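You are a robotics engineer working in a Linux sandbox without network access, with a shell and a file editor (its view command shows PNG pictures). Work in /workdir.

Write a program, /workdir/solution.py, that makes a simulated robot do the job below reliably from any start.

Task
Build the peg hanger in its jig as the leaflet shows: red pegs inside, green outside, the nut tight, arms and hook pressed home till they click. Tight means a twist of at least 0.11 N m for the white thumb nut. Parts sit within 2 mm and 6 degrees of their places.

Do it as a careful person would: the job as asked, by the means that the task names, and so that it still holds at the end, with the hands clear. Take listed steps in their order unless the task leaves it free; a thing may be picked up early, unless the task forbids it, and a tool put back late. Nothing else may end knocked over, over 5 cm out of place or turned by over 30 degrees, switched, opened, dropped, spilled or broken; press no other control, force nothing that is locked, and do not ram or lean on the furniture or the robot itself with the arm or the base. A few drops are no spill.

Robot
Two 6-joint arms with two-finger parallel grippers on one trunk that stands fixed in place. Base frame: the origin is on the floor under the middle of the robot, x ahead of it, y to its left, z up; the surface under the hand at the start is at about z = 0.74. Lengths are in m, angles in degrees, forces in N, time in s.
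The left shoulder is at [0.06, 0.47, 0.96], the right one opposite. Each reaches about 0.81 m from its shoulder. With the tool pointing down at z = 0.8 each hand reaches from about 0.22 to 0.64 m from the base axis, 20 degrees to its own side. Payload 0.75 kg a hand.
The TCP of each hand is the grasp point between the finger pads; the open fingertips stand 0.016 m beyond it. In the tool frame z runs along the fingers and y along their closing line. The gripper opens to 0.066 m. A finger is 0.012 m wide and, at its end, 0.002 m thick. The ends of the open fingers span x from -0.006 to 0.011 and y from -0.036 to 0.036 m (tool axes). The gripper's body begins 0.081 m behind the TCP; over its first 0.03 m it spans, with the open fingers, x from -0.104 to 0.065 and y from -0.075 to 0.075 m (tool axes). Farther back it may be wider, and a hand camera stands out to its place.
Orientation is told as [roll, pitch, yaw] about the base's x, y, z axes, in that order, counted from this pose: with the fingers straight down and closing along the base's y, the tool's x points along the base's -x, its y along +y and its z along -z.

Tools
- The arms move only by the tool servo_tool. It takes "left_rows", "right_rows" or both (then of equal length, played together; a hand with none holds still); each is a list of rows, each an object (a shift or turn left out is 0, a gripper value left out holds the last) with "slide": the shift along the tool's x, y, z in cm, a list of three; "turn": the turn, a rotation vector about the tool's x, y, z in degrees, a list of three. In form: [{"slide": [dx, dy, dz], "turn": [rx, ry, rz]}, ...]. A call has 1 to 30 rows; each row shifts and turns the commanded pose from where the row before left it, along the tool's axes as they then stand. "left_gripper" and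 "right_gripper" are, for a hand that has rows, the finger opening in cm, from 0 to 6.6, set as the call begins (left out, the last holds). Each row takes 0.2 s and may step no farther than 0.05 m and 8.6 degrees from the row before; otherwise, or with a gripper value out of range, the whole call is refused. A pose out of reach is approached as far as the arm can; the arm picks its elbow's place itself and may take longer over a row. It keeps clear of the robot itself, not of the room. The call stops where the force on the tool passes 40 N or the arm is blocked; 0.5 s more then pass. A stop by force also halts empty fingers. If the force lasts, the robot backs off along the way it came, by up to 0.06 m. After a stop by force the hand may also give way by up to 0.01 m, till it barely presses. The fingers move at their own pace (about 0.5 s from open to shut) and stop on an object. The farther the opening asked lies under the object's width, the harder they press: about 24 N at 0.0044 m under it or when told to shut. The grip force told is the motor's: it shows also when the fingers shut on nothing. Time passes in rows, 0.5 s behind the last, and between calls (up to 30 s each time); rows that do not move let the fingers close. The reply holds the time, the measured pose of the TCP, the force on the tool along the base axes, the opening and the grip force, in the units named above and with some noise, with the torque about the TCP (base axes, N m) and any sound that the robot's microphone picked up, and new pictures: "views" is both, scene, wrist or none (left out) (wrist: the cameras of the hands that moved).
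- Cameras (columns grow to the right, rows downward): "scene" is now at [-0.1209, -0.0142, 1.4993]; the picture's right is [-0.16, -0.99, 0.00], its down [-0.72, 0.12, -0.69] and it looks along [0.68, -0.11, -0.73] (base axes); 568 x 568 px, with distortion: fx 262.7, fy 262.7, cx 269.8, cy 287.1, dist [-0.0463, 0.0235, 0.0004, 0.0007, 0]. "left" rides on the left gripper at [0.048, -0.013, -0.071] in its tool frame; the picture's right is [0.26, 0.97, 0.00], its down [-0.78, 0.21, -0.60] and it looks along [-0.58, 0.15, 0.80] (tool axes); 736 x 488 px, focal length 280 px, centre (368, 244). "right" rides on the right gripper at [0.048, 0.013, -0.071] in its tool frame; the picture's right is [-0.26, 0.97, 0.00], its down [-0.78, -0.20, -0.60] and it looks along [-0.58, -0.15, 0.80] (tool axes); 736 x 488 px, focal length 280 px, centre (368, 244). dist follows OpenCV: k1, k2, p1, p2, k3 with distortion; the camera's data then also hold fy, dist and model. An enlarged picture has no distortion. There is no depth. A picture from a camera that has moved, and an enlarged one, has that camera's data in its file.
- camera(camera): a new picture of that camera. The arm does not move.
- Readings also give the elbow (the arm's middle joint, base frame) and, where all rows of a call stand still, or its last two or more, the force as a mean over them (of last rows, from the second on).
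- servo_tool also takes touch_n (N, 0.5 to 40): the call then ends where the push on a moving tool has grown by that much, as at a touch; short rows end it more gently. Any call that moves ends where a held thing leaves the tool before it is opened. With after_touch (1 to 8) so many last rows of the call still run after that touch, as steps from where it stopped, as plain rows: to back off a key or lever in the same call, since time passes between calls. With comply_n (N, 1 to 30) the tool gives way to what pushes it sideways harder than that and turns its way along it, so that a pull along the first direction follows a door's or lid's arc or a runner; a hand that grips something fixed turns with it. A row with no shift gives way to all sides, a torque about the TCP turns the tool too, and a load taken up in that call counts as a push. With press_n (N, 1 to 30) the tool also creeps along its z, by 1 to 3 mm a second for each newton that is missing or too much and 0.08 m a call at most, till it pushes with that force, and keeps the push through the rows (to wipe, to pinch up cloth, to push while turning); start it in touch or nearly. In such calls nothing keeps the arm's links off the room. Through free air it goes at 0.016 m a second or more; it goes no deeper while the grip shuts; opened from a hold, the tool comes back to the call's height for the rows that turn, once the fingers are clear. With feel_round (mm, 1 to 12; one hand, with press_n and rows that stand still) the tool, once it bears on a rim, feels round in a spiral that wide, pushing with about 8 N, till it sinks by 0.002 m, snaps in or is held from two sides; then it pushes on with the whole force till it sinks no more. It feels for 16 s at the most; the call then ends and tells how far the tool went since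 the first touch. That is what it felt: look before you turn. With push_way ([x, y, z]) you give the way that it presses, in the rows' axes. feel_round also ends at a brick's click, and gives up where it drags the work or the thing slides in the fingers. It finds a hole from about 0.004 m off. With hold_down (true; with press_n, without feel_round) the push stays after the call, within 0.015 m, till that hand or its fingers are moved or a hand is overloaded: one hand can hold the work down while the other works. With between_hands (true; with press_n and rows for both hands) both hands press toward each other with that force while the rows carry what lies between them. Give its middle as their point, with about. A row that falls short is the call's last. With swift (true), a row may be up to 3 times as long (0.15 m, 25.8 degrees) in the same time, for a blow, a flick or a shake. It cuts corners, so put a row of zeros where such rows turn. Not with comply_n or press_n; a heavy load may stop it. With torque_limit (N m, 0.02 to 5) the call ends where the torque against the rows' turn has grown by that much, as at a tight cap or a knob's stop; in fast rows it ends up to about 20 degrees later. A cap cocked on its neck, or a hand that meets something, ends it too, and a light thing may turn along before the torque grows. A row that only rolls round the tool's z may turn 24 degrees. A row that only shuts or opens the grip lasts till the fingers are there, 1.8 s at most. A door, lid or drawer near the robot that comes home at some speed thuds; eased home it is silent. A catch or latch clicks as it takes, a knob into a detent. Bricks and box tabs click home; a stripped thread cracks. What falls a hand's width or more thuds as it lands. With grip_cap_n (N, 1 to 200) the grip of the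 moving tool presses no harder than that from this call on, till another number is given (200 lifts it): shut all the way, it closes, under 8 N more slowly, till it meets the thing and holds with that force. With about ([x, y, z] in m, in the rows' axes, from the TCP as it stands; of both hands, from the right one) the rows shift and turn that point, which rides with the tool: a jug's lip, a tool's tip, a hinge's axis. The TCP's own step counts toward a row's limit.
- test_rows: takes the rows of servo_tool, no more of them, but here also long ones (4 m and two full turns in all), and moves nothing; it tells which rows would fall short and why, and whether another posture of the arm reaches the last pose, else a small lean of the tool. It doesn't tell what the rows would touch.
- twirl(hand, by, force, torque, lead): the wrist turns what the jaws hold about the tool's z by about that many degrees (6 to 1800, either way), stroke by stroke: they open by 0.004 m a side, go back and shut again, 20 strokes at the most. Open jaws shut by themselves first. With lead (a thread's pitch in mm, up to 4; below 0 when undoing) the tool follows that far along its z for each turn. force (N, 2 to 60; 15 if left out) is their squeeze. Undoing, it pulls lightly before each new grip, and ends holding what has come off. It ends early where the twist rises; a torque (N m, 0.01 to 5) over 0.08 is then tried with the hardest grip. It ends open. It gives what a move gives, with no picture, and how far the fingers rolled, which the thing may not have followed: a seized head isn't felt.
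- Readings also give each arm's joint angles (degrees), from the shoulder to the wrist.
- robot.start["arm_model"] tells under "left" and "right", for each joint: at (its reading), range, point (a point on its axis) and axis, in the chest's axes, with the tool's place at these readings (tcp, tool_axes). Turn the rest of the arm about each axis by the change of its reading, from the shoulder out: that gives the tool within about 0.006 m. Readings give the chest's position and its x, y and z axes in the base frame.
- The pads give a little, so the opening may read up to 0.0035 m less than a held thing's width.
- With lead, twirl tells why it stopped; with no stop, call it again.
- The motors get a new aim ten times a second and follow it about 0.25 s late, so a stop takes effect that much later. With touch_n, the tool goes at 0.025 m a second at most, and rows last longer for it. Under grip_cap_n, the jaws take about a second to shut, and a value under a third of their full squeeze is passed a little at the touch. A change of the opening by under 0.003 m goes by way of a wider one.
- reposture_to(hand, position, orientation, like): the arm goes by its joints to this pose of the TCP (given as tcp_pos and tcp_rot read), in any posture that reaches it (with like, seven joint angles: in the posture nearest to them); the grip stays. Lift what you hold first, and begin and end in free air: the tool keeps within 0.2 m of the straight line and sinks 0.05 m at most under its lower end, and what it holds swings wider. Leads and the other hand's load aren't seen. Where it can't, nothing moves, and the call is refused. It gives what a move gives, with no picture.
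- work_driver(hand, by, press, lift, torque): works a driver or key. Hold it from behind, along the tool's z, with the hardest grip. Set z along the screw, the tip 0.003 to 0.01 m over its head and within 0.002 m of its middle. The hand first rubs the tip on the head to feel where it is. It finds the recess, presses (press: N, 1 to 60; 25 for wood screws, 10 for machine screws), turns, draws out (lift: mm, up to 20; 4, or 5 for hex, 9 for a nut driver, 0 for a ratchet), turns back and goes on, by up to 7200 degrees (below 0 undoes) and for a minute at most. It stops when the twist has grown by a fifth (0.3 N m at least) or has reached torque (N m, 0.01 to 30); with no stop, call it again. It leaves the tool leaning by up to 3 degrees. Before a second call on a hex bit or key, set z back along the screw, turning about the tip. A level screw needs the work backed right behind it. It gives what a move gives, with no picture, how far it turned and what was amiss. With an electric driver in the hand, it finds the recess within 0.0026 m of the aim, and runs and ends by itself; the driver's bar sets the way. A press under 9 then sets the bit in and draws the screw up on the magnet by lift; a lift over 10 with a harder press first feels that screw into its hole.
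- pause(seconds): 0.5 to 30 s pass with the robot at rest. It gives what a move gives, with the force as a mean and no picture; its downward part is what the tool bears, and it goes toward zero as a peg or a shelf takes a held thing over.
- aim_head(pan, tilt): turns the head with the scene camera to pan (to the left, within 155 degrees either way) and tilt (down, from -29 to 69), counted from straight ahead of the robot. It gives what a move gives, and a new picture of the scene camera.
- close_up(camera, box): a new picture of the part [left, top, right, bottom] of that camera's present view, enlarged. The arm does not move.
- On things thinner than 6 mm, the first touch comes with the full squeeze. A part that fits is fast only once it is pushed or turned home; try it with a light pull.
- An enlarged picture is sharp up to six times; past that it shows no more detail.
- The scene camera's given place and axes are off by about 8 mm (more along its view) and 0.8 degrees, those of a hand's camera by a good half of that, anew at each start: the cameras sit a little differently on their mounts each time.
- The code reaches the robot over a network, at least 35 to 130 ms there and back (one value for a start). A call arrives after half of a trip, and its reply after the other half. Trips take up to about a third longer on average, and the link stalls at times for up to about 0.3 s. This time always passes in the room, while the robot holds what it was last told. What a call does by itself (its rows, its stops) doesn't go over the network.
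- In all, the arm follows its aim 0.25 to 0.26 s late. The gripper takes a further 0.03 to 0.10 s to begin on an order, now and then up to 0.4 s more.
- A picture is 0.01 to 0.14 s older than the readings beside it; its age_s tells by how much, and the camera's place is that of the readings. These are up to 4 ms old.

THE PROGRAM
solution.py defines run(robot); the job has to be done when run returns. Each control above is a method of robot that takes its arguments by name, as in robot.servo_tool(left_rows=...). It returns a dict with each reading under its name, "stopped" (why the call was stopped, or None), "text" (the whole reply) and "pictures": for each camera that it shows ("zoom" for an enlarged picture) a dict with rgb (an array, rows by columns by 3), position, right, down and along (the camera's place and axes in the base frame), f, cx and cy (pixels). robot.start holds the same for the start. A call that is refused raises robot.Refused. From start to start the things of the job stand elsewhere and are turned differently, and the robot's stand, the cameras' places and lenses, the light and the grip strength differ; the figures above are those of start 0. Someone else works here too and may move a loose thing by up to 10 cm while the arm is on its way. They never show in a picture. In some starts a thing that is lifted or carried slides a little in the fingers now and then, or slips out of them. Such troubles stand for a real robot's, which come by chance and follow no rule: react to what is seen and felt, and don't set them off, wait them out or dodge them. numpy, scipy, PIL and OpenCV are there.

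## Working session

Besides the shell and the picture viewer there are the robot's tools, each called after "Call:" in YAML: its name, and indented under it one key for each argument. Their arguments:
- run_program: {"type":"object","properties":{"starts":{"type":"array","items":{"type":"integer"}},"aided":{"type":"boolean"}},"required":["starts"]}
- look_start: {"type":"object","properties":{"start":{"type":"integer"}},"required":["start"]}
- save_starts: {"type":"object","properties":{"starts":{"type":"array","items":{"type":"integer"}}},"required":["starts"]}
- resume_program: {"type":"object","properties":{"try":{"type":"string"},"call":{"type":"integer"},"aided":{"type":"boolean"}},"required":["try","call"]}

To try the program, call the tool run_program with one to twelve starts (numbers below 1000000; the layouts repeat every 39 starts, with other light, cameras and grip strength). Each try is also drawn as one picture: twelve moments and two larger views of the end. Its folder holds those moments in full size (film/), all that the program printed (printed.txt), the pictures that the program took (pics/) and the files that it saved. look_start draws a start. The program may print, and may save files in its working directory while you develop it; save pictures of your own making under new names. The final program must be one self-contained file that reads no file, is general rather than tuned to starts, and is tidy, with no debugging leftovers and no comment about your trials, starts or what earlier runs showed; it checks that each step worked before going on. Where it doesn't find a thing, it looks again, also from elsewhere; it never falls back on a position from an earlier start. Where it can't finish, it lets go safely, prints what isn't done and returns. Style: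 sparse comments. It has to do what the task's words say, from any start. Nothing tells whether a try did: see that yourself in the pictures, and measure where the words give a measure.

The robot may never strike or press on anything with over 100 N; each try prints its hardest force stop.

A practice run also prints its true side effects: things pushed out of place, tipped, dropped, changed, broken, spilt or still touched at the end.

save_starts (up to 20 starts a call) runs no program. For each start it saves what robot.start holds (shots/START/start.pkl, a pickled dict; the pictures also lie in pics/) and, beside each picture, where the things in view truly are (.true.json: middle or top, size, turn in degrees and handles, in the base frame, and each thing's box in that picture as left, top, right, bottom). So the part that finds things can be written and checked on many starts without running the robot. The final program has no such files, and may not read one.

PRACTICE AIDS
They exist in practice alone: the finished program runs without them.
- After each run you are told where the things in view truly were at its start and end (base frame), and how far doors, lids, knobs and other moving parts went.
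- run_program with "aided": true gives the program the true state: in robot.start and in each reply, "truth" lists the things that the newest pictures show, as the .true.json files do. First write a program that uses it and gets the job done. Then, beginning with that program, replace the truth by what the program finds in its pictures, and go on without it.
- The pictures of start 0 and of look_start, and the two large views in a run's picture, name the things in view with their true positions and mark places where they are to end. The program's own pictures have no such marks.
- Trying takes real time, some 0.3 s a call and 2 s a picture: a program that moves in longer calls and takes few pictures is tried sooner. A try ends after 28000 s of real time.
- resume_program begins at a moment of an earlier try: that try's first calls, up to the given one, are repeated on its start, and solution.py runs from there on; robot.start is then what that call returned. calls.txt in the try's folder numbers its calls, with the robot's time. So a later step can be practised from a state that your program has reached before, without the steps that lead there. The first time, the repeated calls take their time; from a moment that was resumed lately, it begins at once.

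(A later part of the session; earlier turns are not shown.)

```bash
cd /workdir/dev; cat p7_job.py
```

```text
# ---------------------------------------------------------------- the job

SHOVE = spread([1.2, 1.2, 0], [0, 0, 0.4])
SLIDE = spread([0.4, 0.15, 0.4], [0.4, 1.2, 0.4])
ROUGH = spread([8, 8, 0.3], [0.05, 0.05, 5])
VIEWS = (30, 0, 0.7), (20, 25, 0.65), (20, -25, 0.6), (30, 0, 0.5)
ROUND = 1
PITCH = 2 * MM
THREAD = 11.5 * MM
STROKE = 280 * DEG
TWIST = 0.22


class Seat:
    """Where a part belongs on its base, how far above that it meets the rim, and after what turn it fits again."""

    def __init__(self, base, place, yaw, entry, period=360):
        self.base, self.local, self.entry = base, flat(np.array(place) * MM, yaw * DEG), entry * MM
        self.period, self.drop = period, self.entry + 0.015

    @property
    def world(self):
        return self.base.world @ self.local

    @property
    def goals(self):
        return self.world @ TURNS[::max(self.period // 15, 1)]

    def height(self, part):
        return carry(inv(self.world) @ part.world, part.kind.tip)[2] - part.kind.tip[2]

    def offset(self, part):
        return norm(carry(inv(self.world) @ part.world, part.kind.tip)[:2])

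    def has(self, part):
        T = inv(self.world) @ part.world
        return (norm(T[:2, 3]) < 0.003 and abs(T[2, 3]) < 0.002 + THREAD * (part.kind is NUTS)
                and max(slant(T[:3, 2]), abs(wrap(heading(T[:3, 0]), self.period * DEG))) < 6 * DEG)

    def tool(self, hand, height):
        """The tool pose that has the held part at that height over its place."""
        return self.base.world @ raised(self.local, height) @ inv(hand.held.local)


class Job(Bench):
    def __init__(self, robot):
        super().__init__(robot)
        self.board = Body('board', BOARD, WOOD, self.table, flat(Z * 0.009), spread(0, 0))
        self.rack = Body('rack', RACK, WOOD, self.table, flat(Z * 0.075), spread(0, 0))
        self.jig = Body('jig', JIG, WOOD, self.table, flat(Z * 0.091), spread(0, 0))
        self.holders = self.board, self.rack, self.jig
        self.hub = Body('hub', HUB, PURPLE, self.jig, np.eye(4), spread(0.1, 0.1))
        self.arms = [Part('arm', ARMS, WHITE, self.board, (-16, y, 12)) for y in (90, 30, -30, -90)]
        self.disc = Part('cover disc', DISCS, PURPLE, self.board, (-80, 80, 0))
        self.nut = Part('thumb nut', NUTS, WHITE, self.board, (-80, 0, 0))
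        self.hook = Part('hook', HOOKS, PURPLE, self.board, (-80, -80, 0), -90)
        self.reds = [Part('red peg', PEGS, RED, self.rack, (-50, y, 0)) for y in (75, 25, -25, -75)]
        self.greens = [Part('green peg', PEGS, GREEN, self.rack, (30, y, 0)) for y in (75, 25, -25, -75)]
        self.parts = [self.disc, *self.arms, self.nut, self.hook, *self.reds, *self.greens]
        self.todo = [*self.arms, self.disc, self.nut, *self.reds, *self.greens, self.hook]

    def seat_for(self, part, exact=True):
        yaws = (0, 90, -90, 180)
        if part.kind is ARMS:
            yaw = yaws[self.arms.index(part)]
            return Seat(self.hub, rot(Z * yaw * DEG) @ X * 20, yaw, 12)
        if part.kind is PEGS:
            k, x = (self.reds.index(part), 52) if part.colour == RED else (self.greens.index(part), 104)
            return Seat(self.arms[k], (x, 0, 9), -yaws[k], 58, 180 if exact else ROUND)
        return {DISCS: Seat(self.hub, (0, 0, 9), 0, 39, ROUND), NUTS: Seat(self.hub, (0, 0, 20), 0, 28, ROUND),
                HOOKS: Seat(self.hub, (0, 0, 36), -90, 12)}[part.kind]

    # ------------------------------------------------------------ finding

    def forget(self, *bodies):
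        self.things = [b for b in self.things if b not in bodies]

    def riders(self, holder):
        unseen = holder not in self.things
        return [b for b in (self.hub, *self.parts) if b.base is holder and (unseen or b in self.things)]

    def confirm(self, hand, holder):
        fits = [seen(fit) for fit in self.look(hand, self.riders(holder), holder=holder) if fit is not None]
        return bool(fits) and np.mean(fits) > 0.5

    def orient(self, hand, yaw):
        """Tries the jig at all turns within 45 degrees of `yaw`, and keeps the one that fits best."""
        parts, place, options = self.riders(self.jig), self.jig.local[:3, 3], []
        pic = self.snap(hand, np.vstack([b.points for b in parts]), 0.03)
        for turn in np.arange(-42, 43, 12) * DEG:
            self.jig.put(self.table, flat(place, yaw + turn), ROUGH)
            sighting = Sighting(pic, self.eye(hand), self.jig, self.visible(hand), parts)
            options.append((sighting.fit or 0, self.jig.local))
        self.jig.put(self.table, max(options, key=lambda option: option[0])[1], ROUGH)
        track(pic, self.eye(hand), self.jig, self.visible(hand), parts)

    def discover(self, holder):
        """Finds a holder anywhere on the table by the parts that ride on it."""
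        parts, last = self.riders(holder), holder.local
        for hand, tiles in self.outlooks():
            self.forget(holder, *parts)
            places = self.locate(holder, parts, hand, tiles)
            self.things += [holder, *parts]
            for place in places:
                holder.put(self.table, flat((*place[:2, 3], last[2, 3]), heading(place[:3, 0])), ROUGH)
                if holder is self.jig:
                    self.orient(hand, heading(last[:3, 0]))
                if self.confirm(hand, holder):
                    return True
            holder.put(self.table, last, SHOVE)
        return False

    def survey(self):
        for hand in self.hands:
            hand.move(raised(hand.tool.world, max(0, 1.03 - hand.tool.place[2])))
            self.park(hand)
            if not (self.calibrate(hand) or self.calibrate(hand)):
                raise Trouble(f'the {hand.name} camera does not show its fingers')
        self.snap(None)
        for holder in self.holders:
            if not self.discover(holder):
                raise Trouble(f'the {holder.name} is not to be seen')
            self.park(*self.hands)
        for holder in self.holders:
            hand = self.nearest(holder.place)
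            self.view(hand, holder.place, 0.27)
            if holder is self.jig:
                self.orient(hand, 0)
            self.confirm(hand, holder)
        self.park(*self.hands)

    def review(self):
        """Follows the holders that are no longer where they were."""
        for holder in self.holders:
            self.park(*self.hands)
            if (holder is self.jig or len(self.riders(holder)) > 1) and not self.confirm(None, holder):
                self.discover(holder)
        self.park(*self.hands)
        if slant(self.hub.local[:3, 2]) > 12 * DEG:
            raise Trouble('the hub is not upright in its jig')

    def approach(self, point, lean=0):
        hand = self.nearest(point)
        self.make_way(hand, point)
        self.view(hand, point, 0.3, lean)
        return hand

    def vouch(self, part):
        """Whether both the head's and a hand's camera bear out where the part is thought to be."""
        first = self.look(None, [part])[0]
        if first is not None and first < 0.45:
            return False
        hand = self.approach(part.middle, 20)
        second = self.look(hand, [part])[0] or 0
        self.park(hand)
        return second > 0.6 and second + (first or 0.6) > 1.3

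    def find(self, part):
        for hand in self.hands:
            if norm((hand.tool.place - part.place)[:2]) < 0.3:
                self.park(hand)
        if part in self.things:
            part.origin = part.parent, part.local, part.rise
            if (self.look(None, [part])[0] or 0) > 0.6:
                return
        seat, last = self.seat_for(part), part.place
        self.forget(part)
        self.review()
        self.things.append(part)
        guesses = [(*part.origin, spread(1.5, 2))]
        for height, cov in ((THREAD * (part is self.nut), spread(1.5, [2, 2, 10])), (seat.entry - 0.003, spread(3, 10))):
            guesses.append((seat.base, raised(seat.local, height), seat.entry + 0.01, cov))
        for parent, local, part.rise, cov in guesses:
            part.put(parent, local, cov)
            if self.vouch(part):
                return
        self.hunt(part, last)

    def hunt(self, part, point):
        part.rise = 0.025
        self.forget(part)
        for eye, tiles in self.outlooks(point):
            for _, pic in tiles:
                fit, T = self.spot(part, pic, eye)
                if fit < 0.6:
                    continue
                middle = carry(T, part.mesh.middle)
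                hand = self.approach(middle)
                fit, T = self.spot(part, self.snap(hand, middle[None], part.mesh.radius + 0.04), hand)
                if fit > 0.7 or seen(fit) and norm(carry(T, part.mesh.middle) - middle) < 0.015:
                    part.put(self.table, inv(self.table.world) @ T, spread([4, 4, 1], [3, 3, 8]))
                    self.things.append(part)
                    self.look(hand, [part])
                    self.park(*self.hands)
                    self.look(None, [part])
                    return
                self.park(hand)
        raise Trouble(f'the {part.name} is not to be seen')

    # ------------------------------------------------------------ carrying

    def seize(self, part, hand, hold, pinch, away):
        """Closes in on the part by sight, from the way that `away` leads, and grips it."""
        wide = min(pinch.width + 14, OPEN)
        for distance in (0.02, 0):
            if not seen(self.look(hand, [part])[0]):
                if self.other(hand).held is not part:
                    self.forget(part)
                raise Mishap(f'the {part.name} is not where it was')
            hand.move(away(part.world @ hold, distance), grip=wide, pace=0.008 + distance, rest=1)
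        hand.settle(part.world @ hold, Z * 0.012, across=1.5, up=1.2)
        hand.grip(0, 3, grip_cap_n=200)
        part.base.doubt(SHOVE)
        if abs(hand.width - pinch.width) > 4.5:
            hand.grip(wide)
            raise Mishap(f'the {part.name} is not in the fingers')
        T = inv(hand.tool.world) @ part.world
        axis = T[:3, 2]
        line = T[:3, :3] @ hold[:3, 1] if pinch.lines else unit(np.cross(axis, np.cross(Y, axis)))
        R = between(line, Y) @ T[:3, :3]
        part.put(hand.tool, pose(carry(T, pinch.centre) * [1, 0, 1] - R @ pinch.centre, R),
                 spread([1, 0.4, 1], [1.5, 3, 1.5]) + rolling(axis, 0 if pinch.lines else 3))
        part.pinch, hand.held = pinch, part

    def pick(self, part, way):
        hand = way.hand
        self.make_way(hand, part.place)
        self.travel(hand, raised(part.world @ way.hold, 0.05), OPEN)
        self.seize(part, hand, way.hold, way.pinch, raised)
        hand.move(raised(hand.tool.world, part.rise), pace=0.012, rest=1)
        self.regard(hand)

    def regard(self, hand):
        """Sees how the held part sits in the fingers."""
        hand.held.doubt(SLIDE)
        return seen(self.look(hand, [hand.held])[0])

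    def hand_over(self, part, way):
        giver, taker = way.hand, self.other(way.hand)
        self.park(giver)
        self.travel(taker, backed(way.goal @ way.take, 0.06), OPEN)
        self.travel(giver, backed(way.goal @ inv(part.local), 0.06))
        self.regard(giver)
        giver.move(way.goal @ inv(part.local), pace=0.015, rest=2)
        self.regard(giver)
        try:
            self.seize(part, taker, way.take, part.kind.pinch, backed)
            giver.held = None
            giver.grip(way.pinch.width + 14, 3)
        finally:
            for hand in sorted(self.hands, key=lambda hand: bool(hand.held)):
                hand.move(backed(hand.tool.world, 0.06), pace=0.012, free=False, rest=1)
        self.park(giver, taker)
        self.regard(taker)

    def lay(self, hand, goal):
        part = hand.held
        self.make_way(hand, goal[:3, 3])
        self.travel(hand, raised(goal, 0.025) @ inv(part.local))
        self.regard(hand)
        tool = goal @ inv(part.local)
        lowest = carry(tool, gripper_points(round(hand.width))[0])[:, 2].min()
        tool = raised(tool, max(0, self.table.place[2] - lowest))
        hand.move(raised(tool, 0.005), pace=0.012, rest=1)
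        hand.settle(raised(tool, 0.004), part.local[:3, 3], across=4, up=2)
        hand.move(raised(tool, -0.002), pace=0.004, free=False, rest=1)
        lying = pose(np.r_[part.place[:2], goal[2, 3]], goal[:3, :3])
        self.release(hand, self.table, inv(self.table.world) @ lying, spread([3, 3, 0.3], [0.4, 0.4, 4]), 0.025)
        self.park(hand)

    def release(self, hand, parent, local, cov, rise):
        part, hand.held = hand.held, None
        part.put(parent, local, cov)
        part.rise = rise
        hand.grip(part.pinch.width + 10, 3)
        hand.move(raised(hand.tool.world, 0.09 if part.kind is HOOKS else 0.05), pace=0.015)

    def set_down(self, hand):
        """Lays the held part on the table: on one of its rests if it can, else as it hangs."""
        part = hand.held
        hanging = pose(turn=tool_turn(0, 0, 0) @ part.local[:3, :3])
        hanging = raised(hanging, 0.004 - carry(hanging, part.mesh.points)[:, 2].min())
        for rest in (*part.kind.rests, hanging):
            goals = [goal for group in self.free_spots(part, rest) for goal in group]
            goal = self.best_goal(hand, np.reshape(goals, (-1, 4, 4)), 0.025).goal
            if goal is not None:
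                return self.lay(hand, goal)
        raise Trouble(f'there is no room to lay the {part.name} down')

    def onward(self, part, seat):
        """A function that gives the cheapest way to the seat from a place where the part might lie."""
        if part.upright:
            return lambda start, careful: self.best_carry(part, start, part.rise, seat.goals, seat.drop, None, careful)
        passes = self.passes(part, seat.goals, seat.drop)
        return lambda start, careful: self.best_pass(part, start, passes, careful)

    def suits(self, hand, seat, limit):
        """Whether the hand can fit the part as it sits in the fingers; turns the seat the way that it can."""
        way = self.best_goal(hand, seat.goals, seat.drop)
        if way.cost > limit or hand.held.pinch is not hand.held.kind.pinch:
            return False
        seat.local = inv(seat.base.world) @ way.goal
        return True

    def fetch(self, part, seat):
        """Gets the part into a hand that can fit it, by way of the table or the other hand if need be."""
        for attempt in range(6):
            for hand in self.hands:
                if hand.held is part and self.suits(hand, seat, min(45 + 10 * attempt, 75)):
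                    return hand
                if hand.held:
                    self.set_down(hand)
            for other in self.todo[1:]:
                if other.parent is self.table:
                    self.find(other)
            self.find(part)
            if part.kind not in (ARMS, HOOKS) and seat.has(part):
                return None
            onward = self.onward(part, seat)
            way = onward(part.world, True)
            relay = self.best_relay(part, onward) if way.cost > (25 if part.upright else 45) else Carry()
            if relay.cost < way.cost:
                self.pick(part, relay)
                self.lay(relay.hand, relay.goal)
            elif way.hand:
                self.pick(part, way)
                if isinstance(way, Pass):
                    self.hand_over(part, way)
            else:
                raise Mishap(f'there is no way to grip the {part.name}')
        raise Mishap(f'the {part.name} cannot be brought to its place')

    def withdraw(self):
        """After a mishap: lifts the hands clear, and looks at what they hold."""
        for hand in self.hands:
            part = hand.held
            if part and hand.emptied:
                hand.held = None
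                part.put(self.table, inv(self.table.world) @ part.world, LYING)
                self.forget(part)
            if hand.tool.place[2] < self.table.place[2] + 0.21:
                hand.move(raised(hand.tool.world, 0.075), pace=0.012, free=False)
        self.review()
        for hand in self.hands:
            if hand.held and not self.regard(hand):
                self.set_down(hand)

    # ------------------------------------------------------------ fitting

    def observe(self, part, seat, hand):
        """Both hands' cameras on what lies round the seat, and on the part; tells how well each saw the part."""
        mouth = carry(seat.world, part.kind.tip + Z * seat.entry)
        near = [b for b in self.riders(self.jig)
                if b is not part and b.mesh.distance(carry(inv(b.world), [mouth])) < 0.03]
        points = np.vstack([part.points, mouth + 0.03 * np.vstack([np.eye(3), -np.eye(3)])])
        fits = np.array([[fit or 0 for fit in self.look(eye, [*near, part], points)]
                         for eye in (hand, self.other(hand))])
        if not seen(fits[:, :-1].max(initial=0)):
            raise Mishap(f'the place for the {part.name} is not where it was')
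        return fits[:, -1]

    def poised(self, hand, seat, height):
        """The tool pose with the held part that far above the rim."""
        if self.best_goal(hand, seat.world[None], seat.drop).cost > 120:
            raise Mishap(f'the {hand.held.name} has slid in the fingers')
        return seat.tool(hand, seat.entry + height)

    def enter(self, hand, seat):
        """Brings the held part's leading end into its seat, while the other hand's camera watches."""
        part, place, self.sounds = hand.held, seat.world[:3, 3], ''
        self.make_way(hand, place)
        self.travel(hand, seat.tool(hand, seat.entry + 0.018))
        for lean, swing, enough in VIEWS:
            self.view(self.other(hand), place, 0.33, lean, swing)
            part.doubt(SLIDE)
            own, watched = self.observe(part, seat, hand)
            if watched >= enough:
                break
        if not seen(watched) and own < 0.75:
            raise Mishap(f'the {part.name} is not to be seen in the fingers')
        for attempt in range(8):
            hand.move(self.poised(hand, seat, 0.005), pace=0.005, free=not attempt, rest=1)
            part.doubt(spread(0.3, 0.8))
            if not seen(self.observe(part, seat, hand).max()):
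                break
            tip = carry(part.local, part.kind.tip)
            hand.settle(self.poised(hand, seat, 0.004), tip, across=1.4 if part.kind is PEGS else 1.0, up=1.8)
            if self.sink(hand, seat, tip):
                return
        raise Mishap(f'the {part.name} does not go in')

    def sink(self, hand, seat, tip):
        part, below = hand.held, seat.tool(hand, seat.entry - 0.005)
        hand.move(below, pace=0.002, free=False, rest=1)
        for _ in range(5):
            if 'snap' in self.sounds and part.kind in (ARMS, HOOKS):
                return True
            if seat.height(part) < seat.entry - 0.0025:
                part.doubt(spread(0.3, 0.8))
                return (seen(self.observe(part, seat, hand).max())
                        and seat.height(part) < seat.entry - 0.0015 and seat.offset(part) < 0.0035)
            hand.trim(np.r_[1.5 * hand.miss(below, tip)[:2], -0.001, 0, 0, 0], tip)
        return False

    def click(self, hand, seat):
        part = hand.held
        for force in (3, 8, 14, 20):
            hand.push(seat.tool(hand, 0), force=force)
            if 'snap' in self.sounds:
                part.fast = True
                break
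        hand.push(seat.tool(hand, seat.height(part)), force=0.5)
        if not part.fast:
            raise Mishap(f'the {part.name} does not click')

    def lower(self, hand, seat, stop):
        part = hand.held
        for height in np.linspace(seat.entry - 0.003, stop, int((seat.entry - stop) / 0.012) + 2)[1:]:
            hand.move(seat.tool(hand, height), pace=0.004, free=False, rest=1)
            if seat.height(part) > height + 0.009:
                raise Mishap(f'the {part.name} sticks')

    def fit(self, part, attempt):
        seat = self.seat_for(part, attempt < 4)
        hand = None if part.fast else self.fetch(part, seat)
        if hand:
            self.enter(hand, seat)
            if part.kind in (ARMS, HOOKS):
                self.click(hand, seat)
            else:
                self.lower(hand, seat, {DISCS: -0.001, NUTS: THREAD - 0.002, PEGS: 0.002}[part.kind])
            cov = spread([0.5, 0.5, 1], [1.5, 1.5, 3] if part.kind is PEGS else 0.6)
            self.release(hand, seat.base, raised(seat.local, THREAD * (part is self.nut)), cov, seat.entry + 0.01)
            self.jig.doubt(SHOVE)
            if not (seen(self.observe(part, seat, hand).max()) and seat.has(part)):
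                raise Mishap(f'the {part.name} is not seated')
            self.park(hand)

    # ------------------------------------------------------------ the nut

    def spindle(self, hand, roll):
        """The tool pose with the pads on the nut and the last joint at `roll`, leaning no more than reach demands."""
        pads = np.array([0.003, 0, 0.016])
        pads = inv(pose(pads, between(Z, pads - hand.joints.wrist)))
        place = carry(self.nut.world, Z * 0.004)
        out = unit((place - hand.joints.shoulder) * [1, 1, 0])
        for lean in np.arange(0, 12, 0.25) * DEG:
            axis = pose(place, between(-Z, out * np.tan(lean) - self.hub.world[:3, 2]) @ tool_turn(0, 0, 0))
            q, spare = hand.joints.guess(axis @ pads)
            if spare > 0.017:
                break
        return axis @ flat((0, 0, 0), roll - q[5] + hand.joints.offsets[5]) @ pads

    def take_nut(self, hand, squeeze):
        """Grips the nut. Gives a function that rolls it on from there, pressing a little so as never to lift the hub."""
        def roll(*turns, **options):
            path = [raised(self.spindle(hand, start + turn), -PITCH * turn / (2 * np.pi)) for turn in turns]
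            reply = hand.send([hand.angles(T) + lead for T in path], pace=0.01, **options)
            return -np.array(reply[hand.name + '_ft_torque']) @ hand.tool.world[:3, 2], bool(reply['stopped'])

        start = -STROKE / 2
        hand.settle(self.spindle(hand, start), Z * 0.014, across=1.5, up=1.5)
        hand.grip(0, 3, grip_cap_n=squeeze)
        lead = hand.aim - hand.angles(self.spindle(hand, start)) + hand.torques(2) / STIFFNESS
        return roll

    def clamp(self, hand, idle):
        """Turns the nut on in small steps; tells whether the twist, less the wrist's own friction, is reached."""
        roll, turn, last = self.take_nut(hand, 200), 0, 0
        while turn < STROKE and norm(hand.miss(self.spindle(hand, turn - STROKE / 2), Z * 0.014)[:2]) < 0.0045:
            turn += (8 if last < 0.06 else 4) * DEG
            twist = roll(turn)[0] - idle
            if twist > TWIST and last > 0.7 * TWIST:
                return True
            last = twist
        return False

    def tighten(self, nut, _):
        hand, seat = self.nearest(nut.place), self.seat_for(nut)
        start, wide, idle, near = -STROKE / 2, NUTS.pinch.width + 14, [], False
        self.make_way(hand, nut.place)
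        self.travel(hand, raised(self.spindle(hand, start), 0.035), wide)
        self.view(self.other(hand), nut.place, 0.33, 30)
        self.observe(nut, seat, hand)
        for _ in range(20):
            back = np.linspace(hand.joints.q[5], start, 5)[1:]
            hand.move(*[self.spindle(hand, angle) for angle in back], pace=0.01, rest=2)
            self.jig.doubt(SHOVE * 0.3)
            nut.doubt(spread([0.1, 0.1, 0.8], 0))
            if not seen(self.observe(nut, seat, hand).max()):
                raise Mishap('the thumb nut is out of sight')
            turn = min((seat.height(nut) - 0.0005) / PITCH * 2 * np.pi, STROKE)
            if turn > 40 * DEG and not (near and seat.height(nut) < 0.003):
                roll = self.take_nut(hand, 12)
                twist, near = roll(*np.linspace(0, turn, 5), torque_limit=0.1)
                idle += [] if near else [twist]
                nut.correct(np.r_[-Z * PITCH * (hand.joints.q[5] - start) / (2 * np.pi), 0, 0, 0])
            else:
                nut.fast = self.disc.fast = self.clamp(hand, np.median(idle or 0.1))
                near = False
            hand.grip(wide, 2)
            if nut.fast:
                hand.move(raised(hand.tool.world, 0.05), pace=0.015)
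                return self.park(hand)
        raise Mishap('the thumb nut does not get tight')

    # ------------------------------------------------------------ the leaflet's steps

    def set_aside(self, part, _):
        """Takes a part off the board, where it stands in the gripper's way."""
        for hand in self.hands:
            if hand.held:
                self.set_down(hand)
        self.find(part)
        if self.room_for(part.points, [(BOARD, self.board.world)]).min() < 0.02:
            way = self.best_relay(part, self.onward(part, self.seat_for(part)), -0.15)
            if way.hand:
                self.pick(part, way)
                self.lay(way.hand, way.goal)

    def persist(self, step, part):
        for attempt in range(10):
            try:
                if attempt:
                    self.withdraw()
                return step(part, attempt)
            except Mishap as mishap:
                print(f'Trying again: {mishap}.')
        raise Trouble(f'the {part.name} fails again and again')

    def inspect(self):
        """The parts which no camera shows in their places."""
        amiss = list(self.parts)
        for hand in (None, *self.hands):
            self.park(*self.hands)
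            if hand and amiss:
                self.view(hand, self.hub.place, 0.38, 25)
            if amiss:
                self.confirm(hand, self.jig)
                amiss = [part for part, fit in zip(amiss, self.look(hand, amiss))
                         if not (seen(fit) and self.seat_for(part, False).has(part))]
        self.park(*self.hands)
        return amiss

    def build(self):
        if not self.things[1:]:
            self.survey()
            self.persist(self.set_aside, self.hook)
        for _ in range(2):
            while self.todo:
                part = self.todo[0]
                self.persist(self.fit, part)
                if part is self.nut and not part.fast:
                    self.persist(self.tighten, part)
                self.todo.remove(part)
            self.todo = self.inspect()
            if not self.todo:
                return
        raise Trouble('not every part is to be seen in its place')

    def let_go(self):
        for hand in self.hands:
            with suppress(Trouble, Mishap):
                if hand.held and not hand.emptied:
                    hand.move(raised(hand.tool.world, 0.05), pace=0.012, free=False)
                    self.set_down(hand)
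            with suppress(Mishap):
                hand.held = None
                hand.grip(hand.width + 12)
                self.park(hand)


def run(robot):
    job = Job(robot)
    try:
        job.build()
        print('The peg hanger is built.')
    except (Trouble, Mishap) as trouble:
        job.let_go()
        print(f'Stopped: {trouble}. Not done: {", ".join(part.name for part in job.todo)}.')
```

```bash
cd /workdir/dev; cat p5_hand.py p6_bench.py
```

```text
# ---------------------------------------------------------------- the hands

OPEN = 66
SAG = np.array([0, 0.05, 0.02, 0.1, 0.0, 0])
LAG = np.array([0.3, 0.7, 0.45, 0.1, 0.15, 0.45]) * DEG
STIFFNESS = np.array([90, 235, 225, 50, 95, 50])
STILL = {'slide': [0, 0, 0], 'turn': [0, 0, 0]}


class Trouble(Exception):
    """The job cannot go on."""


class Mishap(Exception):
    """A step went wrong and can be tried again."""


def tool_turn(roll, pitch, yaw):
    return Rotation.from_euler('xyz', [roll, pitch, yaw], degrees=True).as_matrix() @ np.diag([-1.0, 1.0, -1.0])


def rows_between(A, B, pace):
    turn, shift = rotvec(A[:3, :3].T @ B[:3, :3]), B[:3, 3] - A[:3, 3]
    n = int(max(norm(shift) / pace, norm(turn) / (8 * DEG))) + 1
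    return [{'slide': (shift @ A[:3, :3] @ rot(turn * i / n) * 100 / n).tolist(), 'turn': (turn / n / DEG).tolist()}
            for i in range(n)]


@lru_cache(maxsize=99)
def gripper_points(width):
    """Points on the gripper, and the room that each should have."""
    points = np.vstack([fingers(width).skin, PALM.dotted(0.014)])
    return points, np.minimum(0.001 + 0.09 * (0.016 - points[:, 2]), 0.01)


class Hand:
    """Moves the true tool, allowing for the offsets, sag and friction of its joints."""

    def __init__(self, name, start, belief, call):
        self.name, self.call = name, call
        self.joints = Joints(belief, start['arm_model'][name], start['chest position'])
        self.tool = Body('fingers', None, BLACK, self.joints, np.eye(4), spread(1, 0.3))
        self.palm = Body('palm', PALM, BLACK, self.tool, np.eye(4), spread(0, 0))
        self.read(start)
        self.mount = inv(self.reading) @ Picture(start['pictures'][name]).told
        self.camera = Frame(belief, self.tool, self.mount, spread(7, 0.5))
        self.aim = self.joints.q + self.sag(self.joints.q)
        self.held = None

    def read(self, reply):
        self.width = reply[self.name + '_width'] / MM
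        self.force = np.array(reply.get(self.name + '_mean force', reply[self.name + '_ft_force']))
        self.tool.mesh = fingers(round(self.width, 1))
        self.sense(pose(reply[self.name + '_tcp_pos'], tool_turn(*reply[self.name + '_tcp_rot'])))

    def sense(self, reading):
        self.reading, q = reading, self.joints.inverse(reading)
        keep = np.exp(-0.003 - norm((q - self.joints.q) * [4, 4, 3, 2, 2, 1]))
        self.tool.correct((keep - 1) * gap(self.tool.local, np.eye(4)))
        self.tool.doubt((1 - keep ** 2) * spread(0.8, 0.25), keep)
        self.joints.q = q
        self.joints.correct(0)

    @property
    def emptied(self):
        return self.width < 0.4 * self.held.pinch.width

    def sag(self, q):
        T, J = self.joints.forward(q)
        return SAG * (J[2] + np.cross(J[3:].T, -0.1 * T[:3, 2])[:, 2])

    def angles(self, T):
        """The readings at which the tool is truly at T."""
        return self.joints.inverse(self.joints.within_reach(T @ inv(self.tool.local), 0.002)) - self.joints.offsets

    def strain(self, T):
        """How awkward tool poses are for the arm; infinite beyond its limits."""
        q, spare = self.joints.guess(T)
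        read = q - self.joints.offsets
        margin = np.minimum(read - self.joints.limits[:, 0], self.joints.limits[:, 1] - read) / DEG
        short = np.stack([(0.034 - spare) / 0.009, (7 - margin[..., 1]) / 1.6, (28 - margin[..., 5]) / 7,
                          (abs(q[..., 3]) / DEG - 40) / 12, (30 - q[..., 4] / DEG) / 5], -1)
        lean = np.arccos(np.clip(-T[..., 2, 2], -1, 1)) / (25 * DEG)
        return np.where(short.max(-1) < 3.2, (np.maximum(short, 0) ** 2).sum(-1) + lean ** 2, np.inf)

    def toil(self, T, height):
        return np.maximum(self.strain(T), self.strain(raised(T, height)))

    def send(self, aims, grip=None, pace=0.04, rest=0, **options):
        rows, T = [], self.joints.forward(self.aim)[0]
        for aim in aims:
            self.aim = np.clip(aim, self.joints.limits[:, 0] + 0.01, self.joints.limits[:, 1] - 0.01)
            self.aim[2] = max(self.aim[2], self.joints.zero[2] + 7 * DEG)
            T, last = self.joints.forward(self.aim)[0], T
            rows += rows_between(last, T, pace)
        rows += [STILL] * rest
        if grip is not None:
            options[self.name + '_gripper'] = float(np.clip(grip, 0, OPEN)) / 10
        for i in range(0, len(rows), 30):
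            reply = self.call('servo_tool', **{self.name + '_rows': rows[i:i + 30]}, **options)
            if reply['stopped'] or 'out of reach' in reply['text']:
                self.aim = self.joints.q + self.sag(self.joints.q)
            if self.held and self.emptied:
                raise Mishap(f'the {self.held.name} slipped out')
            if reply['stopped']:
                break
        return reply

    def move(self, *poses, free=True, **options):
        """Along straight lines through the poses. In free air the outcome also shows where the aim stands."""
        start = self.joints.q
        path = [self.angles(T) for T in poses]
        ways = np.tanh(np.diff([start, *path], axis=0) / (0.5 * DEG))
        reply = self.send([q + self.sag(q) + LAG * way for q, way in zip([start, *path], [ways[0], *ways])], **options)
        if free and abs(self.joints.q - path[-1]).max() > 8 * DEG:
            raise Mishap(f'the {self.name} arm did not follow')
        if free:
            rest = self.joints.q + self.sag(self.joints.q)
            lag = self.aim - rest
            lag += 0.6 * ways[-1] ** 4 * (LAG * ways[-1] - lag)
            self.aim = rest + np.clip(lag, -2 * LAG - 0.3 * DEG, 2 * LAG + 0.3 * DEG)
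        return reply

    def miss(self, goal, point):
        """The step to the goal, about a point that rides with the tool."""
        return gap(goal @ pose(point), self.tool.world @ pose(point))

    def trim(self, step, point):
        """A small step, made mostly by the joints that stick least."""
        J = lever(-carry(self.tool.world, point)) @ self.joints.basis()
        weights = 1 / np.r_[[0.4 * MM] * 3, [1.0 * DEG] * 3] ** 2
        shy = 1 / (np.array([0.2, 0.2, 1.5, 4, 4, 4]) * DEG) ** 2
        turn = np.linalg.solve(J.T * weights @ J + np.diag(shy), J.T * weights @ step)
        return self.send([self.aim + turn * [1.3, 1.3, 1.1, 0.9, 0.8, 1.2]])

    def settle(self, goal, point=np.zeros(3), across=1.0, up=1.5, turn=2.0, tries=7):
        for _ in range(tries):
            step = self.miss(goal, point)
            if norm(step[:2]) < across * MM and abs(step[2]) < up * MM and norm(step[3:]) < turn * DEG:
                return True
            if norm(step[:3]) > 6 * MM or norm(step[3:]) > 3 * DEG:
                self.move(goal)
            else:
                self.trim(step, point)
        return False

    def torques(self, force):
        """What the joints bear when the fingertips press down with that force."""
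        return -force * (lever(-0.012 * self.tool.world[:3, 2]) @ self.joints.jacobian)[2]

    def push(self, goal, force):
        """Aims so far beyond the goal that the soft joints press down with that force."""
        q, torques = self.angles(goal), self.torques(force)
        return self.send([q + self.sag(q) + torques / STIFFNESS + LAG * np.tanh(torques / 1.5)], pace=0.004, rest=2)

    def grip(self, width, rest=2, **options):
        return self.send([], grip=width, rest=rest, **options)


# ---------------------------------------------------------------- the bench

TURNS = np.array([flat((0, 0, 0), yaw) for yaw in np.arange(24) * 15 * DEG])
LEVELS = np.array([0, 9, 16.5, 75, 100]) * MM
LYING = spread([4, 4, 2], [5, 5, 8])
LEANS = np.arange(-48, 49, 4) * DEG


class Part(Body):
    def __init__(self, name, kind, colour, holder, place, yaw=0):
        super().__init__(name, kind.mesh, colour, holder, flat(np.array(place) * MM, yaw * DEG),
                         spread([0.7, 0.7, 0.2], [0.4, 0.4, 1.5]))
        self.kind, self.pinch, self.rise = kind, kind.pinch, 0.066 if kind is PEGS else 0.025
        self.origin = holder, self.local, self.rise

    @property
    def upright(self):
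        return self.world[2, 2] > 0.7

    @property
    def rest(self):
        return max(self.kind.rests, key=lambda rest: rest[2, :3] @ self.world[2, :3])


def grasps(mesh, pinch, W):
    """Tool poses, in the frame of a part that lies at W, which pinch it from above."""
    if pinch.lines:
        lines = [s * axis for axis in pinch.lines @ W[:3, :3].T for s in (1, -1) if abs(axis[2]) < 0.45]
    elif abs(W[2, 2]) > 0.7:
        lines = TURNS[:, :3, 1] @ W[:3, :3].T
    else:
        lines = [s * unit(np.cross(W[:3, 2], Z)) for s in (1, -1)]
    centre = carry(W, pinch.centre)
    depth = min(pinch.depth, centre[2] - carry(W, mesh.points)[:, 2].min() - 1.5 * MM)
    y, lean = np.repeat(np.reshape(lines, (-1, 3)), len(LEANS), 0), np.tile(LEANS, len(lines))[:, None]
    down = unit(y * y[:, 2:] - Z)
    z = down * np.cos(lean) + np.cross(y, down) * np.sin(lean)
    x, beyond = np.cross(y, z), (depth - 5 * MM * abs(np.sin(lean))) / np.cos(lean)
    poses = np.tile(np.eye(4), (len(y), 1, 1))
    poses[:, :3] = np.stack([x, y, z, centre - 3 * MM * x - (16 * MM - beyond) * z], -1)
    return inv(W) @ poses


def backed(T, distance):
    """Tool poses drawn back along the fingers."""
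    return T @ pose(-Z * distance)


Carry = namedtuple('Carry', 'cost hand hold pinch goal', defaults=(np.inf, None, None, None, None))
Pass = namedtuple('Pass', 'cost hand hold pinch goal take')


def cheapest(options, none=Carry()):
    return min([none, *options], key=lambda option: option[0])


class Bench:
    """The robot and the things before it: looking, keeping clear, and choosing grips."""

    def __init__(self, robot):
        self.robot, self.belief, self.sounds = robot, Belief(), ''
        self.hands = [Hand(name, robot.start, self.belief, self.call) for name in ('left', 'right')]
        self.room = Frame(self.belief, None, np.eye(4), spread(0, 0))
        self.head = Frame(self.belief, None, Picture(robot.start['pictures']['scene']).told, spread(10, 0.8))
        self.lenses, self.wood = dict(robot.start['pictures']), {}
        self.table = Body('table', GROUND, WOOD, self.room, flat(Z * 0.74), spread([0, 0, 2], 0))
        self.things = [self.table]

    def call(self, name, **arguments):
        try:
            reply = getattr(self.robot, name)(**arguments)
        except self.robot.Refused as refusal:
            raise Mishap(f'the robot refused a call ({refusal})') from None
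        if 'left_tcp_pos' in reply:
            for hand in self.hands:
                hand.read(reply)
        self.sounds += str(reply.get('heard') or '')
        return reply

    def other(self, hand):
        return self.hands[hand is self.hands[0]]

    def eye(self, hand):
        return hand.camera if hand else self.head

    def snap(self, hand, points=None, margin=0.0):
        """A picture from that hand, or from the head; enlarged round the points if there are any."""
        name = hand.name if hand else 'scene'
        if points is None:
            data = self.call('camera', camera=name)['pictures'][name]
        else:
            lens = self.lenses[name]
            size = np.array(lens['rgb'].shape[1::-1])
            points = carry(inv(self.eye(hand).world), points)
            depth = np.maximum(points[:, 2:], 0.03)
            pixels, extra = lens['f'] * points[:, :2] / depth + [lens['cx'], lens['cy']], lens['f'] * margin / depth
            low, high = np.maximum((pixels - extra).min(0), 0), np.minimum((pixels + extra).max(0), size)
            half = size / 2 * np.clip(((high - low) / size).max(), 1 / 6, 0.9)
            middle = np.clip((low + high) / 2, half, size - half)
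            area = [int(v) for v in (*(middle - half), *(middle + half))]
            data = self.call('close_up', camera=name, box=area)['pictures']['zoom']
        pic = Picture(data, self.wood.get(name))
        self.wood[name] = pic.wood
        if hand:
            hand.sense(pic.told @ inv(hand.mount))
        return pic

    def visible(self, hand):
        return self.things + [h.tool for h in self.hands] + [h.palm for h in self.hands if h is not hand]

    def slacks(self, body):
        """The ways in which a thing may have shifted unseen."""
        if any(hand.held is body for hand in self.hands):
            about = lever(body.local[:3, :3] @ body.pinch.centre)
            slide = spread([1, 0.5, 1], [1, 3, 1]) + rolling(body.local[:3, 2], 4 * (body.kind in (PEGS, HOOKS)))
            return [(body, about @ slide @ about.T * scale ** 2) for scale in (2, 6)]
        return [(body.base, spread([4, 4, 0], [0, 0, 3])), (body.parent if body.fast else body, spread(2, 4))]

    def look(self, hand, bodies, points=None, holder=None):
        """Updates the bodies from one picture; tells how well each fitted."""
        camera, doubt = self.eye(hand), 0
        for body in bodies:
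            G = self.belief.relative(body, camera)[1]
            doubt = max(doubt, np.sqrt(np.trace((G @ self.belief.cov @ G.T)[:2, :2])))
        pic = self.snap(hand, np.vstack([b.points for b in bodies]) if points is None else points, 0.01 + 2 * doubt)
        if holder:
            track(pic, camera, holder, self.visible(hand), bodies, self.slacks(holder)[:1])
        return [track(pic, camera, body, self.visible(hand), slacks=self.slacks(body)) for body in bodies]

    def room_for(self, points, solids):
        """The least distance from each point to the (mesh, pose) pairs, up to 3 cm."""
        least = np.full(len(points), 0.03)
        for mesh, W in solids:
            local = carry(inv(W), points)
            near = ((local > mesh.points.min(0) - 0.03) & (local < mesh.points.max(0) + 0.03)).all(1)
            if near.any():
                least[near] = np.minimum(least[near], mesh.distance(local[near]))
        return least

    def obstacles(self, *but):
        return [(b.mesh, b.world) for b in self.things if b not in but]

    def hover(self, part, W):
        """How far a part at W is from touching anything."""
        return self.room_for(carry(W, part.mesh.skin), self.obstacles(part)).min()

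    def crowding(self, T, width, solids, way=Z):
        """A cost for how near the gripper comes to things on its way to T, from above or from the given way."""
        points, wanted = gripper_points(min(round(width), OPEN))
        points = carry(T, points)
        room = self.room_for(np.vstack([points + way * back for back in (0, 0.012, 0.03)]), solids)
        wanted = np.tile(wanted, 3)
        if (room < np.minimum(wanted - 0.003, 0)).any():
            return np.inf
        return 24 * max(0, (1 - room / (1.5 * wanted)).max()) ** 2

    def best_carry(self, part, start, lift, goals, drop, pinch=None, careful=True):
        """The cheapest way to take the part from start to one of the goals."""
        pinch = pinch or part.kind.pinch
        holds = grasps(part.mesh, pinch, start)
        picks, places = start @ holds, goals[:, None] @ holds
        costs = np.array([hand.toil(picks, lift) + hand.toil(places, drop) for hand in self.hands])
        if pinch is ARMS.pinch:
            costs += 8 * (holds[:, 0, 0] > 0)
        others, known, best = self.obstacles(part), {}, Carry()

        def crowding(T, W, spare):
            key = (spare, *np.rint(T[:3].ravel() * 500))
            if key not in known:
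                known[key] = self.crowding(T, pinch.width + spare, others + [(part.mesh, W)])
            return known[key]

        for k in np.argsort(costs, None)[:3000]:
            h, g, i = np.unravel_index(k, costs.shape)
            cost = costs[h, g, i]
            if cost >= best.cost or len(known) > 250:
                break
            if careful:
                cost += crowding(picks[i], start, 14)
            if careful and cost < best.cost:
                cost += crowding(places[g, i], goals[g], 8)
            if cost < best.cost:
                best = Carry(cost, self.hands[h], holds[i], pinch, goals[g])
        return best

    def free_spots(self, part, rest, middle=0.0):
        """Poses with room round them on the table between the arms; those that look alike come together."""
        others = self.obstacles(part, self.table)
        for x in (0.3, 0.33, 0.36, 0.39):
            for y in middle + np.arange(-2, 3) * 0.03:
                spots = flat((x, y, self.table.place[2])) @ TURNS[::2] @ rest
                for group in [spots] if part.kind in (DISCS, NUTS) and abs(rest[2, 2]) > 0.9 else spots[:, None]:
                    if self.room_for(carry(group[0], part.mesh.skin), others).min() > 0.025:
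                        yield group

    def best_relay(self, part, onward, middle=0.0):
        """A carry to a free place on the table, from where onward(pose, careful) tells the further way."""
        groups, best = list(self.free_spots(part, part.rest, middle)), Carry()
        for pinch in dict.fromkeys((part.kind.pinch, *part.kind.spares)):
            options = []
            for group in groups:
                cost = self.best_carry(part, part.world, part.rise, group, 0.025, pinch, False).cost
                if cost < np.inf:
                    options.append((cost + onward(group[0], False).cost, group))
            for cost, group in sorted(options, key=lambda option: option[0])[:12]:
                if cost < best.cost:
                    way = self.best_carry(part, part.world, part.rise, group, 0.025, pinch)
                    if way.cost < best.cost:
                        best = cheapest([way._replace(cost=way.cost + onward(way.goal, True).cost)], best)
            if best.cost < 60:
                break
        return best

    def best_goal(self, hand, goals, drop):
        """The cheapest of the goals for the part as it sits in the fingers."""
        part, best = hand.held, Carry()
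        places = goals @ inv(part.local)
        costs = hand.toil(places, drop)
        for k in np.argsort(costs)[:100]:
            if costs[k] < best.cost:
                cost = costs[k] + self.crowding(places[k], part.pinch.width + 8, self.obstacles(part))
                best = cheapest([Carry(cost, goal=goals[k])], best)
        return best

    def passes(self, part, goals, drop):
        """Ways for one hand to hold up a fallen part so that the other gets the grip which fits it."""
        kind, others, found = part.kind, self.obstacles(part), []
        taker = self.nearest(goals[0, :3, 3])
        giver, random = self.other(taker), np.random.default_rng(3)
        takes = grasps(part.mesh, kind.pinch, goals[0])
        costs = taker.toil(goals[:, None] @ takes, drop)
        usable = random.permutation(np.nonzero(costs.min(0) < 20)[0])[:70]
        takes, places = takes[usable], goals[costs.argmin(0)[usable]]
        fitting = costs.min(0)[usable] + [self.crowding(W @ T, kind.pinch.width + 8, others)
                                          for W, T in zip(places, takes)]
        meetings = np.tile(np.eye(4), (6000, 1, 1))
        meetings[:, :3, :3] = Rotation.from_quat(random.normal(size=(6000, 4))).as_matrix()
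        meetings[:, :3, 3] = random.uniform((0.28, -0.1, 0.12), (0.46, 0.1, 0.3), (6000, 3)) + self.table.place * Z
        taking = fitting + np.maximum(*[taker.strain(meetings[:, None] @ backed(takes, d)) for d in (0, 0.06)])
        meetings, taking = meetings[taking.min(1, initial=np.inf) < np.inf], taking[taking.min(1, initial=np.inf) < np.inf]
        for pinch in kind.spares if len(meetings) else ():
            for hold in random.permutation(grasps(part.mesh, pinch, part.rest))[:70]:
                giving = np.maximum(*[giver.strain(meetings @ backed(hold, d)) for d in (0, 0.06)])
                costs = taking + (giving + 20 * (meetings[:, 2, 3] - self.table.place[2]))[:, None]
                costs[:, takes[:, :3, 2] @ hold[:3, 2] > 0.5] = np.inf
                best = Carry()
                for k in np.argsort(costs.min(0))[:25]:
                    cost, meeting = costs[:, k].min(), meetings[costs[:, k].argmin()]
                    grips = (meeting @ hold, pinch.width), (meeting @ takes[k], kind.pinch.width)
                    for (T, width), (U, across) in (grips, grips[::-1]):
                        if cost < best.cost:
                            partner = [(fingers(min(round(across) + 12, OPEN)), U), (PALM, U), (part.mesh, meeting)]
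                            cost += self.crowding(T, width + 14, others + partner, -T[:3, 2])
                    best = cheapest([Pass(cost, giver, hold, pinch, meeting, takes[k])], best)
                found += [best] * int(best.cost < np.inf)
        return found

    def best_pass(self, part, start, passes, careful=True):
        """The cheapest of the passes, with the grip on the part as it lies at start."""
        best, solids = Carry(), self.obstacles(part) + [(part.mesh, start)]
        picks = start @ np.reshape([way.hold for way in passes], (-1, 4, 4))
        costs = passes[0].hand.toil(picks, 0.025) + [way.cost for way in passes] if passes else []
        for k in np.argsort(costs):
            if costs[k] < best.cost:
                cost = costs[k] + (self.crowding(picks[k], passes[k].pinch.width + 14, solids) if careful else 0)
                best = cheapest([passes[k]._replace(cost=cost)], best)
        return best

    def travel(self, hand, goal, grip=None):
        """Through free air, no higher than needed."""
        points = gripper_points(round(max(hand.width, grip or 0)))[0][::2]
        if hand.held:
            points = np.vstack([points, carry(hand.held.local, hand.held.mesh.skin)])
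        partner = self.other(hand)
        solids = self.obstacles(hand.held) + [(b.mesh, b.world) for b in (partner.tool, partner.palm)]
        start, goal = hand.tool.world, hand.joints.within_reach(goal, 0.004)
        a, b = hand.joints.inverse(start), hand.joints.inverse(goal)
        n = int(norm((b - a) * [0.6, 0.4, 0.3, 0.2, 0.2, 0.14]) / 0.035) + 1
        way = [hand.joints.forward(a + (b - a) * t)[0] for t in np.linspace(0, 1, 2 * n + 1)]
        best = -np.inf, None
        for level in min(start[2, 3], goal[2, 3]) + np.arange(0, 0.26, 0.02):
            path = [hand.joints.within_reach(raised(T, max(0, level - T[2, 3])), 0.004) for T in way]
            room = self.room_for(np.vstack([carry(T, points) for T in path[1:-1]]), solids).min()
            best = max(best, (room, path), key=lambda option: option[0])
            if room > 0.02:
                break
        path = [start, *best[1][::2], goal]
        hand.move(*[T for T, last in zip(path[1:], path) if norm(gap(T, last)) > 1e-3] or [goal], grip=grip, rest=2)

    def park(self, *hands):
        for hand in hands:
            goal = pose(hand.joints.shoulder * [1, 1.06, 1] + [0.28, 0, 0.05], tool_turn(0, 0, 0))
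            if norm(gap(goal, hand.tool.world)) > 0.08:
                self.travel(hand, goal)

    def make_way(self, hand, point):
        partner = self.other(hand)
        if norm((partner.tool.place - point)[:2]) < 0.27:
            self.park(partner)

    def view(self, hand, point, distance=0.33, lean=0, swing=0):
        """Goes where the hand's camera sees the point between its fingers, looking away from its shoulder."""
        eye = hand.camera.local[:3, 3]
        sight = unit(-eye)
        yaw = heading(point - hand.joints.shoulder) - heading(tool_turn(0, -lean, 0) @ sight)
        R = tool_turn(0, -lean, yaw / DEG + swing)
        self.travel(hand, pose(point - R @ (eye + distance * sight), R), None if hand.held else OPEN)

    def nearest(self, point):
        return min(self.hands, key=lambda hand: norm(hand.joints.shoulder - point) + bool(hand.held))

    def calibrate(self, hand):
        """Finds where the camera sits by the hand's own fingers."""
        fits = []
        for width in (OPEN, 40, 24):
            hand.grip(width, 3)
            if width == OPEN:
                fits.append(track(self.snap(hand), hand.camera, hand.tool, []))
            tips = np.array([(0.003, side * width / 2 * MM, 0.008) for side in (1, -1)])
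            fits.append(track(self.snap(hand, carry(hand.tool.world, tips), 0.025), hand.camera, hand.tool, []))
        hand.grip(OPEN)
        return sum((fit or 0) > 0.5 for fit in fits) >= 2

    def outlooks(self, *points):
        """Yields a hand, or None for the head, with (centre, picture) pairs: near the points first, then all over."""
        top = self.table.place[2]
        near = [np.r_[point[:2], top] for point in points]
        row = [np.array([0.5, y, top + 0.04]) for y in (-0.45, -0.15, 0.15, 0.45)]
        for centres, margin in ((near, 0.16), (row, 0.3)):
            yield None, [(centre, self.snap(None, centre[None], margin)) for centre in centres]
        for centre in near + [np.array([x, y, top]) for x in (0.55, 0.35) for y in (-0.15, -0.45, 0.15)]:
            for hand in self.hands:
                if norm(hand.joints.shoulder - centre) < 0.85:
                    self.make_way(hand, centre)
                    self.view(hand, centre, 0.38, 10)
                    yield hand, [(centre, self.snap(hand, centre[None], 0.2))]

    def strays(self, pic, camera, colour, width):
        """A map of the patches of that colour and width which no known thing accounts for."""
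        back = inv(camera.world)
        known = paint(pic, [(b.mesh, back @ b.world, 0) for b in self.things if b.colour == colour], 1) >= 0
        free = 1 - cv2.dilate(known.astype(np.float32), np.ones((7, 7)))
        return (pic.blurred(colour, width) - 0.7 * pic.blurred(colour, 5 * width)) * free

    def sweep(self, pic, camera, dots, tries):
        """From tries (x, y, z, yaw), the score and pose that put most of the (map, points) pairs on their patches."""
        random, back = np.random.default_rng(1), inv(camera.world)
        for n in range(5):
            turns = Rotation.from_rotvec(tries[:, 3:] * Z).as_matrix().transpose(0, 2, 1)
            score = 0
            for patches, points in dots:
                pixels = pic.project(carry(back, points @ turns + tries[:, None, :3])).astype(np.float32)
                score = score + cv2.remap(patches, pixels, None, cv2.INTER_LINEAR).mean(1)
            kept = tries[np.argsort(-score)[:40]]
            tries = np.repeat(kept, 30, 0) + 0.6 ** n * random.normal(size=(1200, 4)) * [0.008, 0.008, 0, 0.1]
        return score.max(), flat(kept[0, :3], kept[0, 3])

    def locate(self, holder, parts, hand, tiles):
        """The likeliest poses on the table for a holder with its parts."""
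        camera, random, found = self.eye(hand), np.random.default_rng(1), []
        for centre, pic in tiles:
            maps = {colour: self.strays(pic, camera, colour, 6) for colour in {p.colour for p in parts}}
            dots = [(maps[p.colour], carry(inv(holder.world), random.permutation(p.points)[:14])) for p in parts]
            tries = np.r_[centre[:2], holder.place[2], 0] + random.uniform(-1, 1, (30000, 4)) * [0.2, 0.16, 0, np.pi]
            found.append(self.sweep(pic, camera, dots, tries))
        return [T for _, T in sorted(found, key=lambda option: -option[0])]

    def spot(self, part, pic, hand):
        """Searches a picture for a part lying about, in any of its rests and on anything. Gives the best (fit, pose)."""
        camera, random, found = self.eye(hand), np.random.default_rng(2), []
        eye, top, others = camera.place, self.table.place[2], self.obstacles(part)
        scale = pic.f * -camera.world[2, 2] / (eye[2] - top)
        patches = self.strays(pic, camera, part.colour, max(2, round(0.005 * scale)))
        peaks = cv2.GaussianBlur(patches, (0, 0), 0.006 * scale)
        for _ in range(8):
            row, column = np.unravel_index(peaks.argmax(), peaks.shape)
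            if peaks[row, column] < 0.05:
                break
            cv2.circle(peaks, (int(column), int(row)), int(scale * max(part.mesh.radius, 0.03)), 0, -1)
            ray = camera.world[:3, :3] @ pic.rays(np.array([[column, row]]))[0]
            for level, rest in product(top + LEVELS, part.kind.rests):
                points = carry(rest, random.permutation(part.mesh.skin)[:40])
                yaws = random.uniform(-np.pi, np.pi, (1500, 1))
                marks = Rotation.from_rotvec(yaws * Z).apply(random.choice(points, 1500))
                places = eye + ray * (level + marks[:, 2:] - eye[2]) / min(ray[2], -0.05) - marks
                if 0.1 < places[:, 0].mean() < 0.8 and abs(self.room_for(places[:80], others)).min() < 0.003:
                    score, T = self.sweep(pic, camera, [(patches, points)], np.c_[places, yaws])
                    found.append((score - 20 * abs(self.hover(part, T @ rest)), T @ rest))
        best = 0, None
        for _, T in sorted(found, key=lambda option: -option[0])[:20]:
            part.put(self.table, inv(self.table.world) @ T, LYING)
            sighting = Sighting(pic, camera, part, self.visible(hand))
            fit = (sighting.fit or 0) - 0.06 * (T[2, 2] < -0.8) - 5 * abs(self.hover(part, T))
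            if fit > best[0]:
                T = camera.world @ nudge(sighting.T, sighting.step)
                best = fit, raised(T, np.clip(-self.hover(part, T), -0.004, 0.004))
        return best
```

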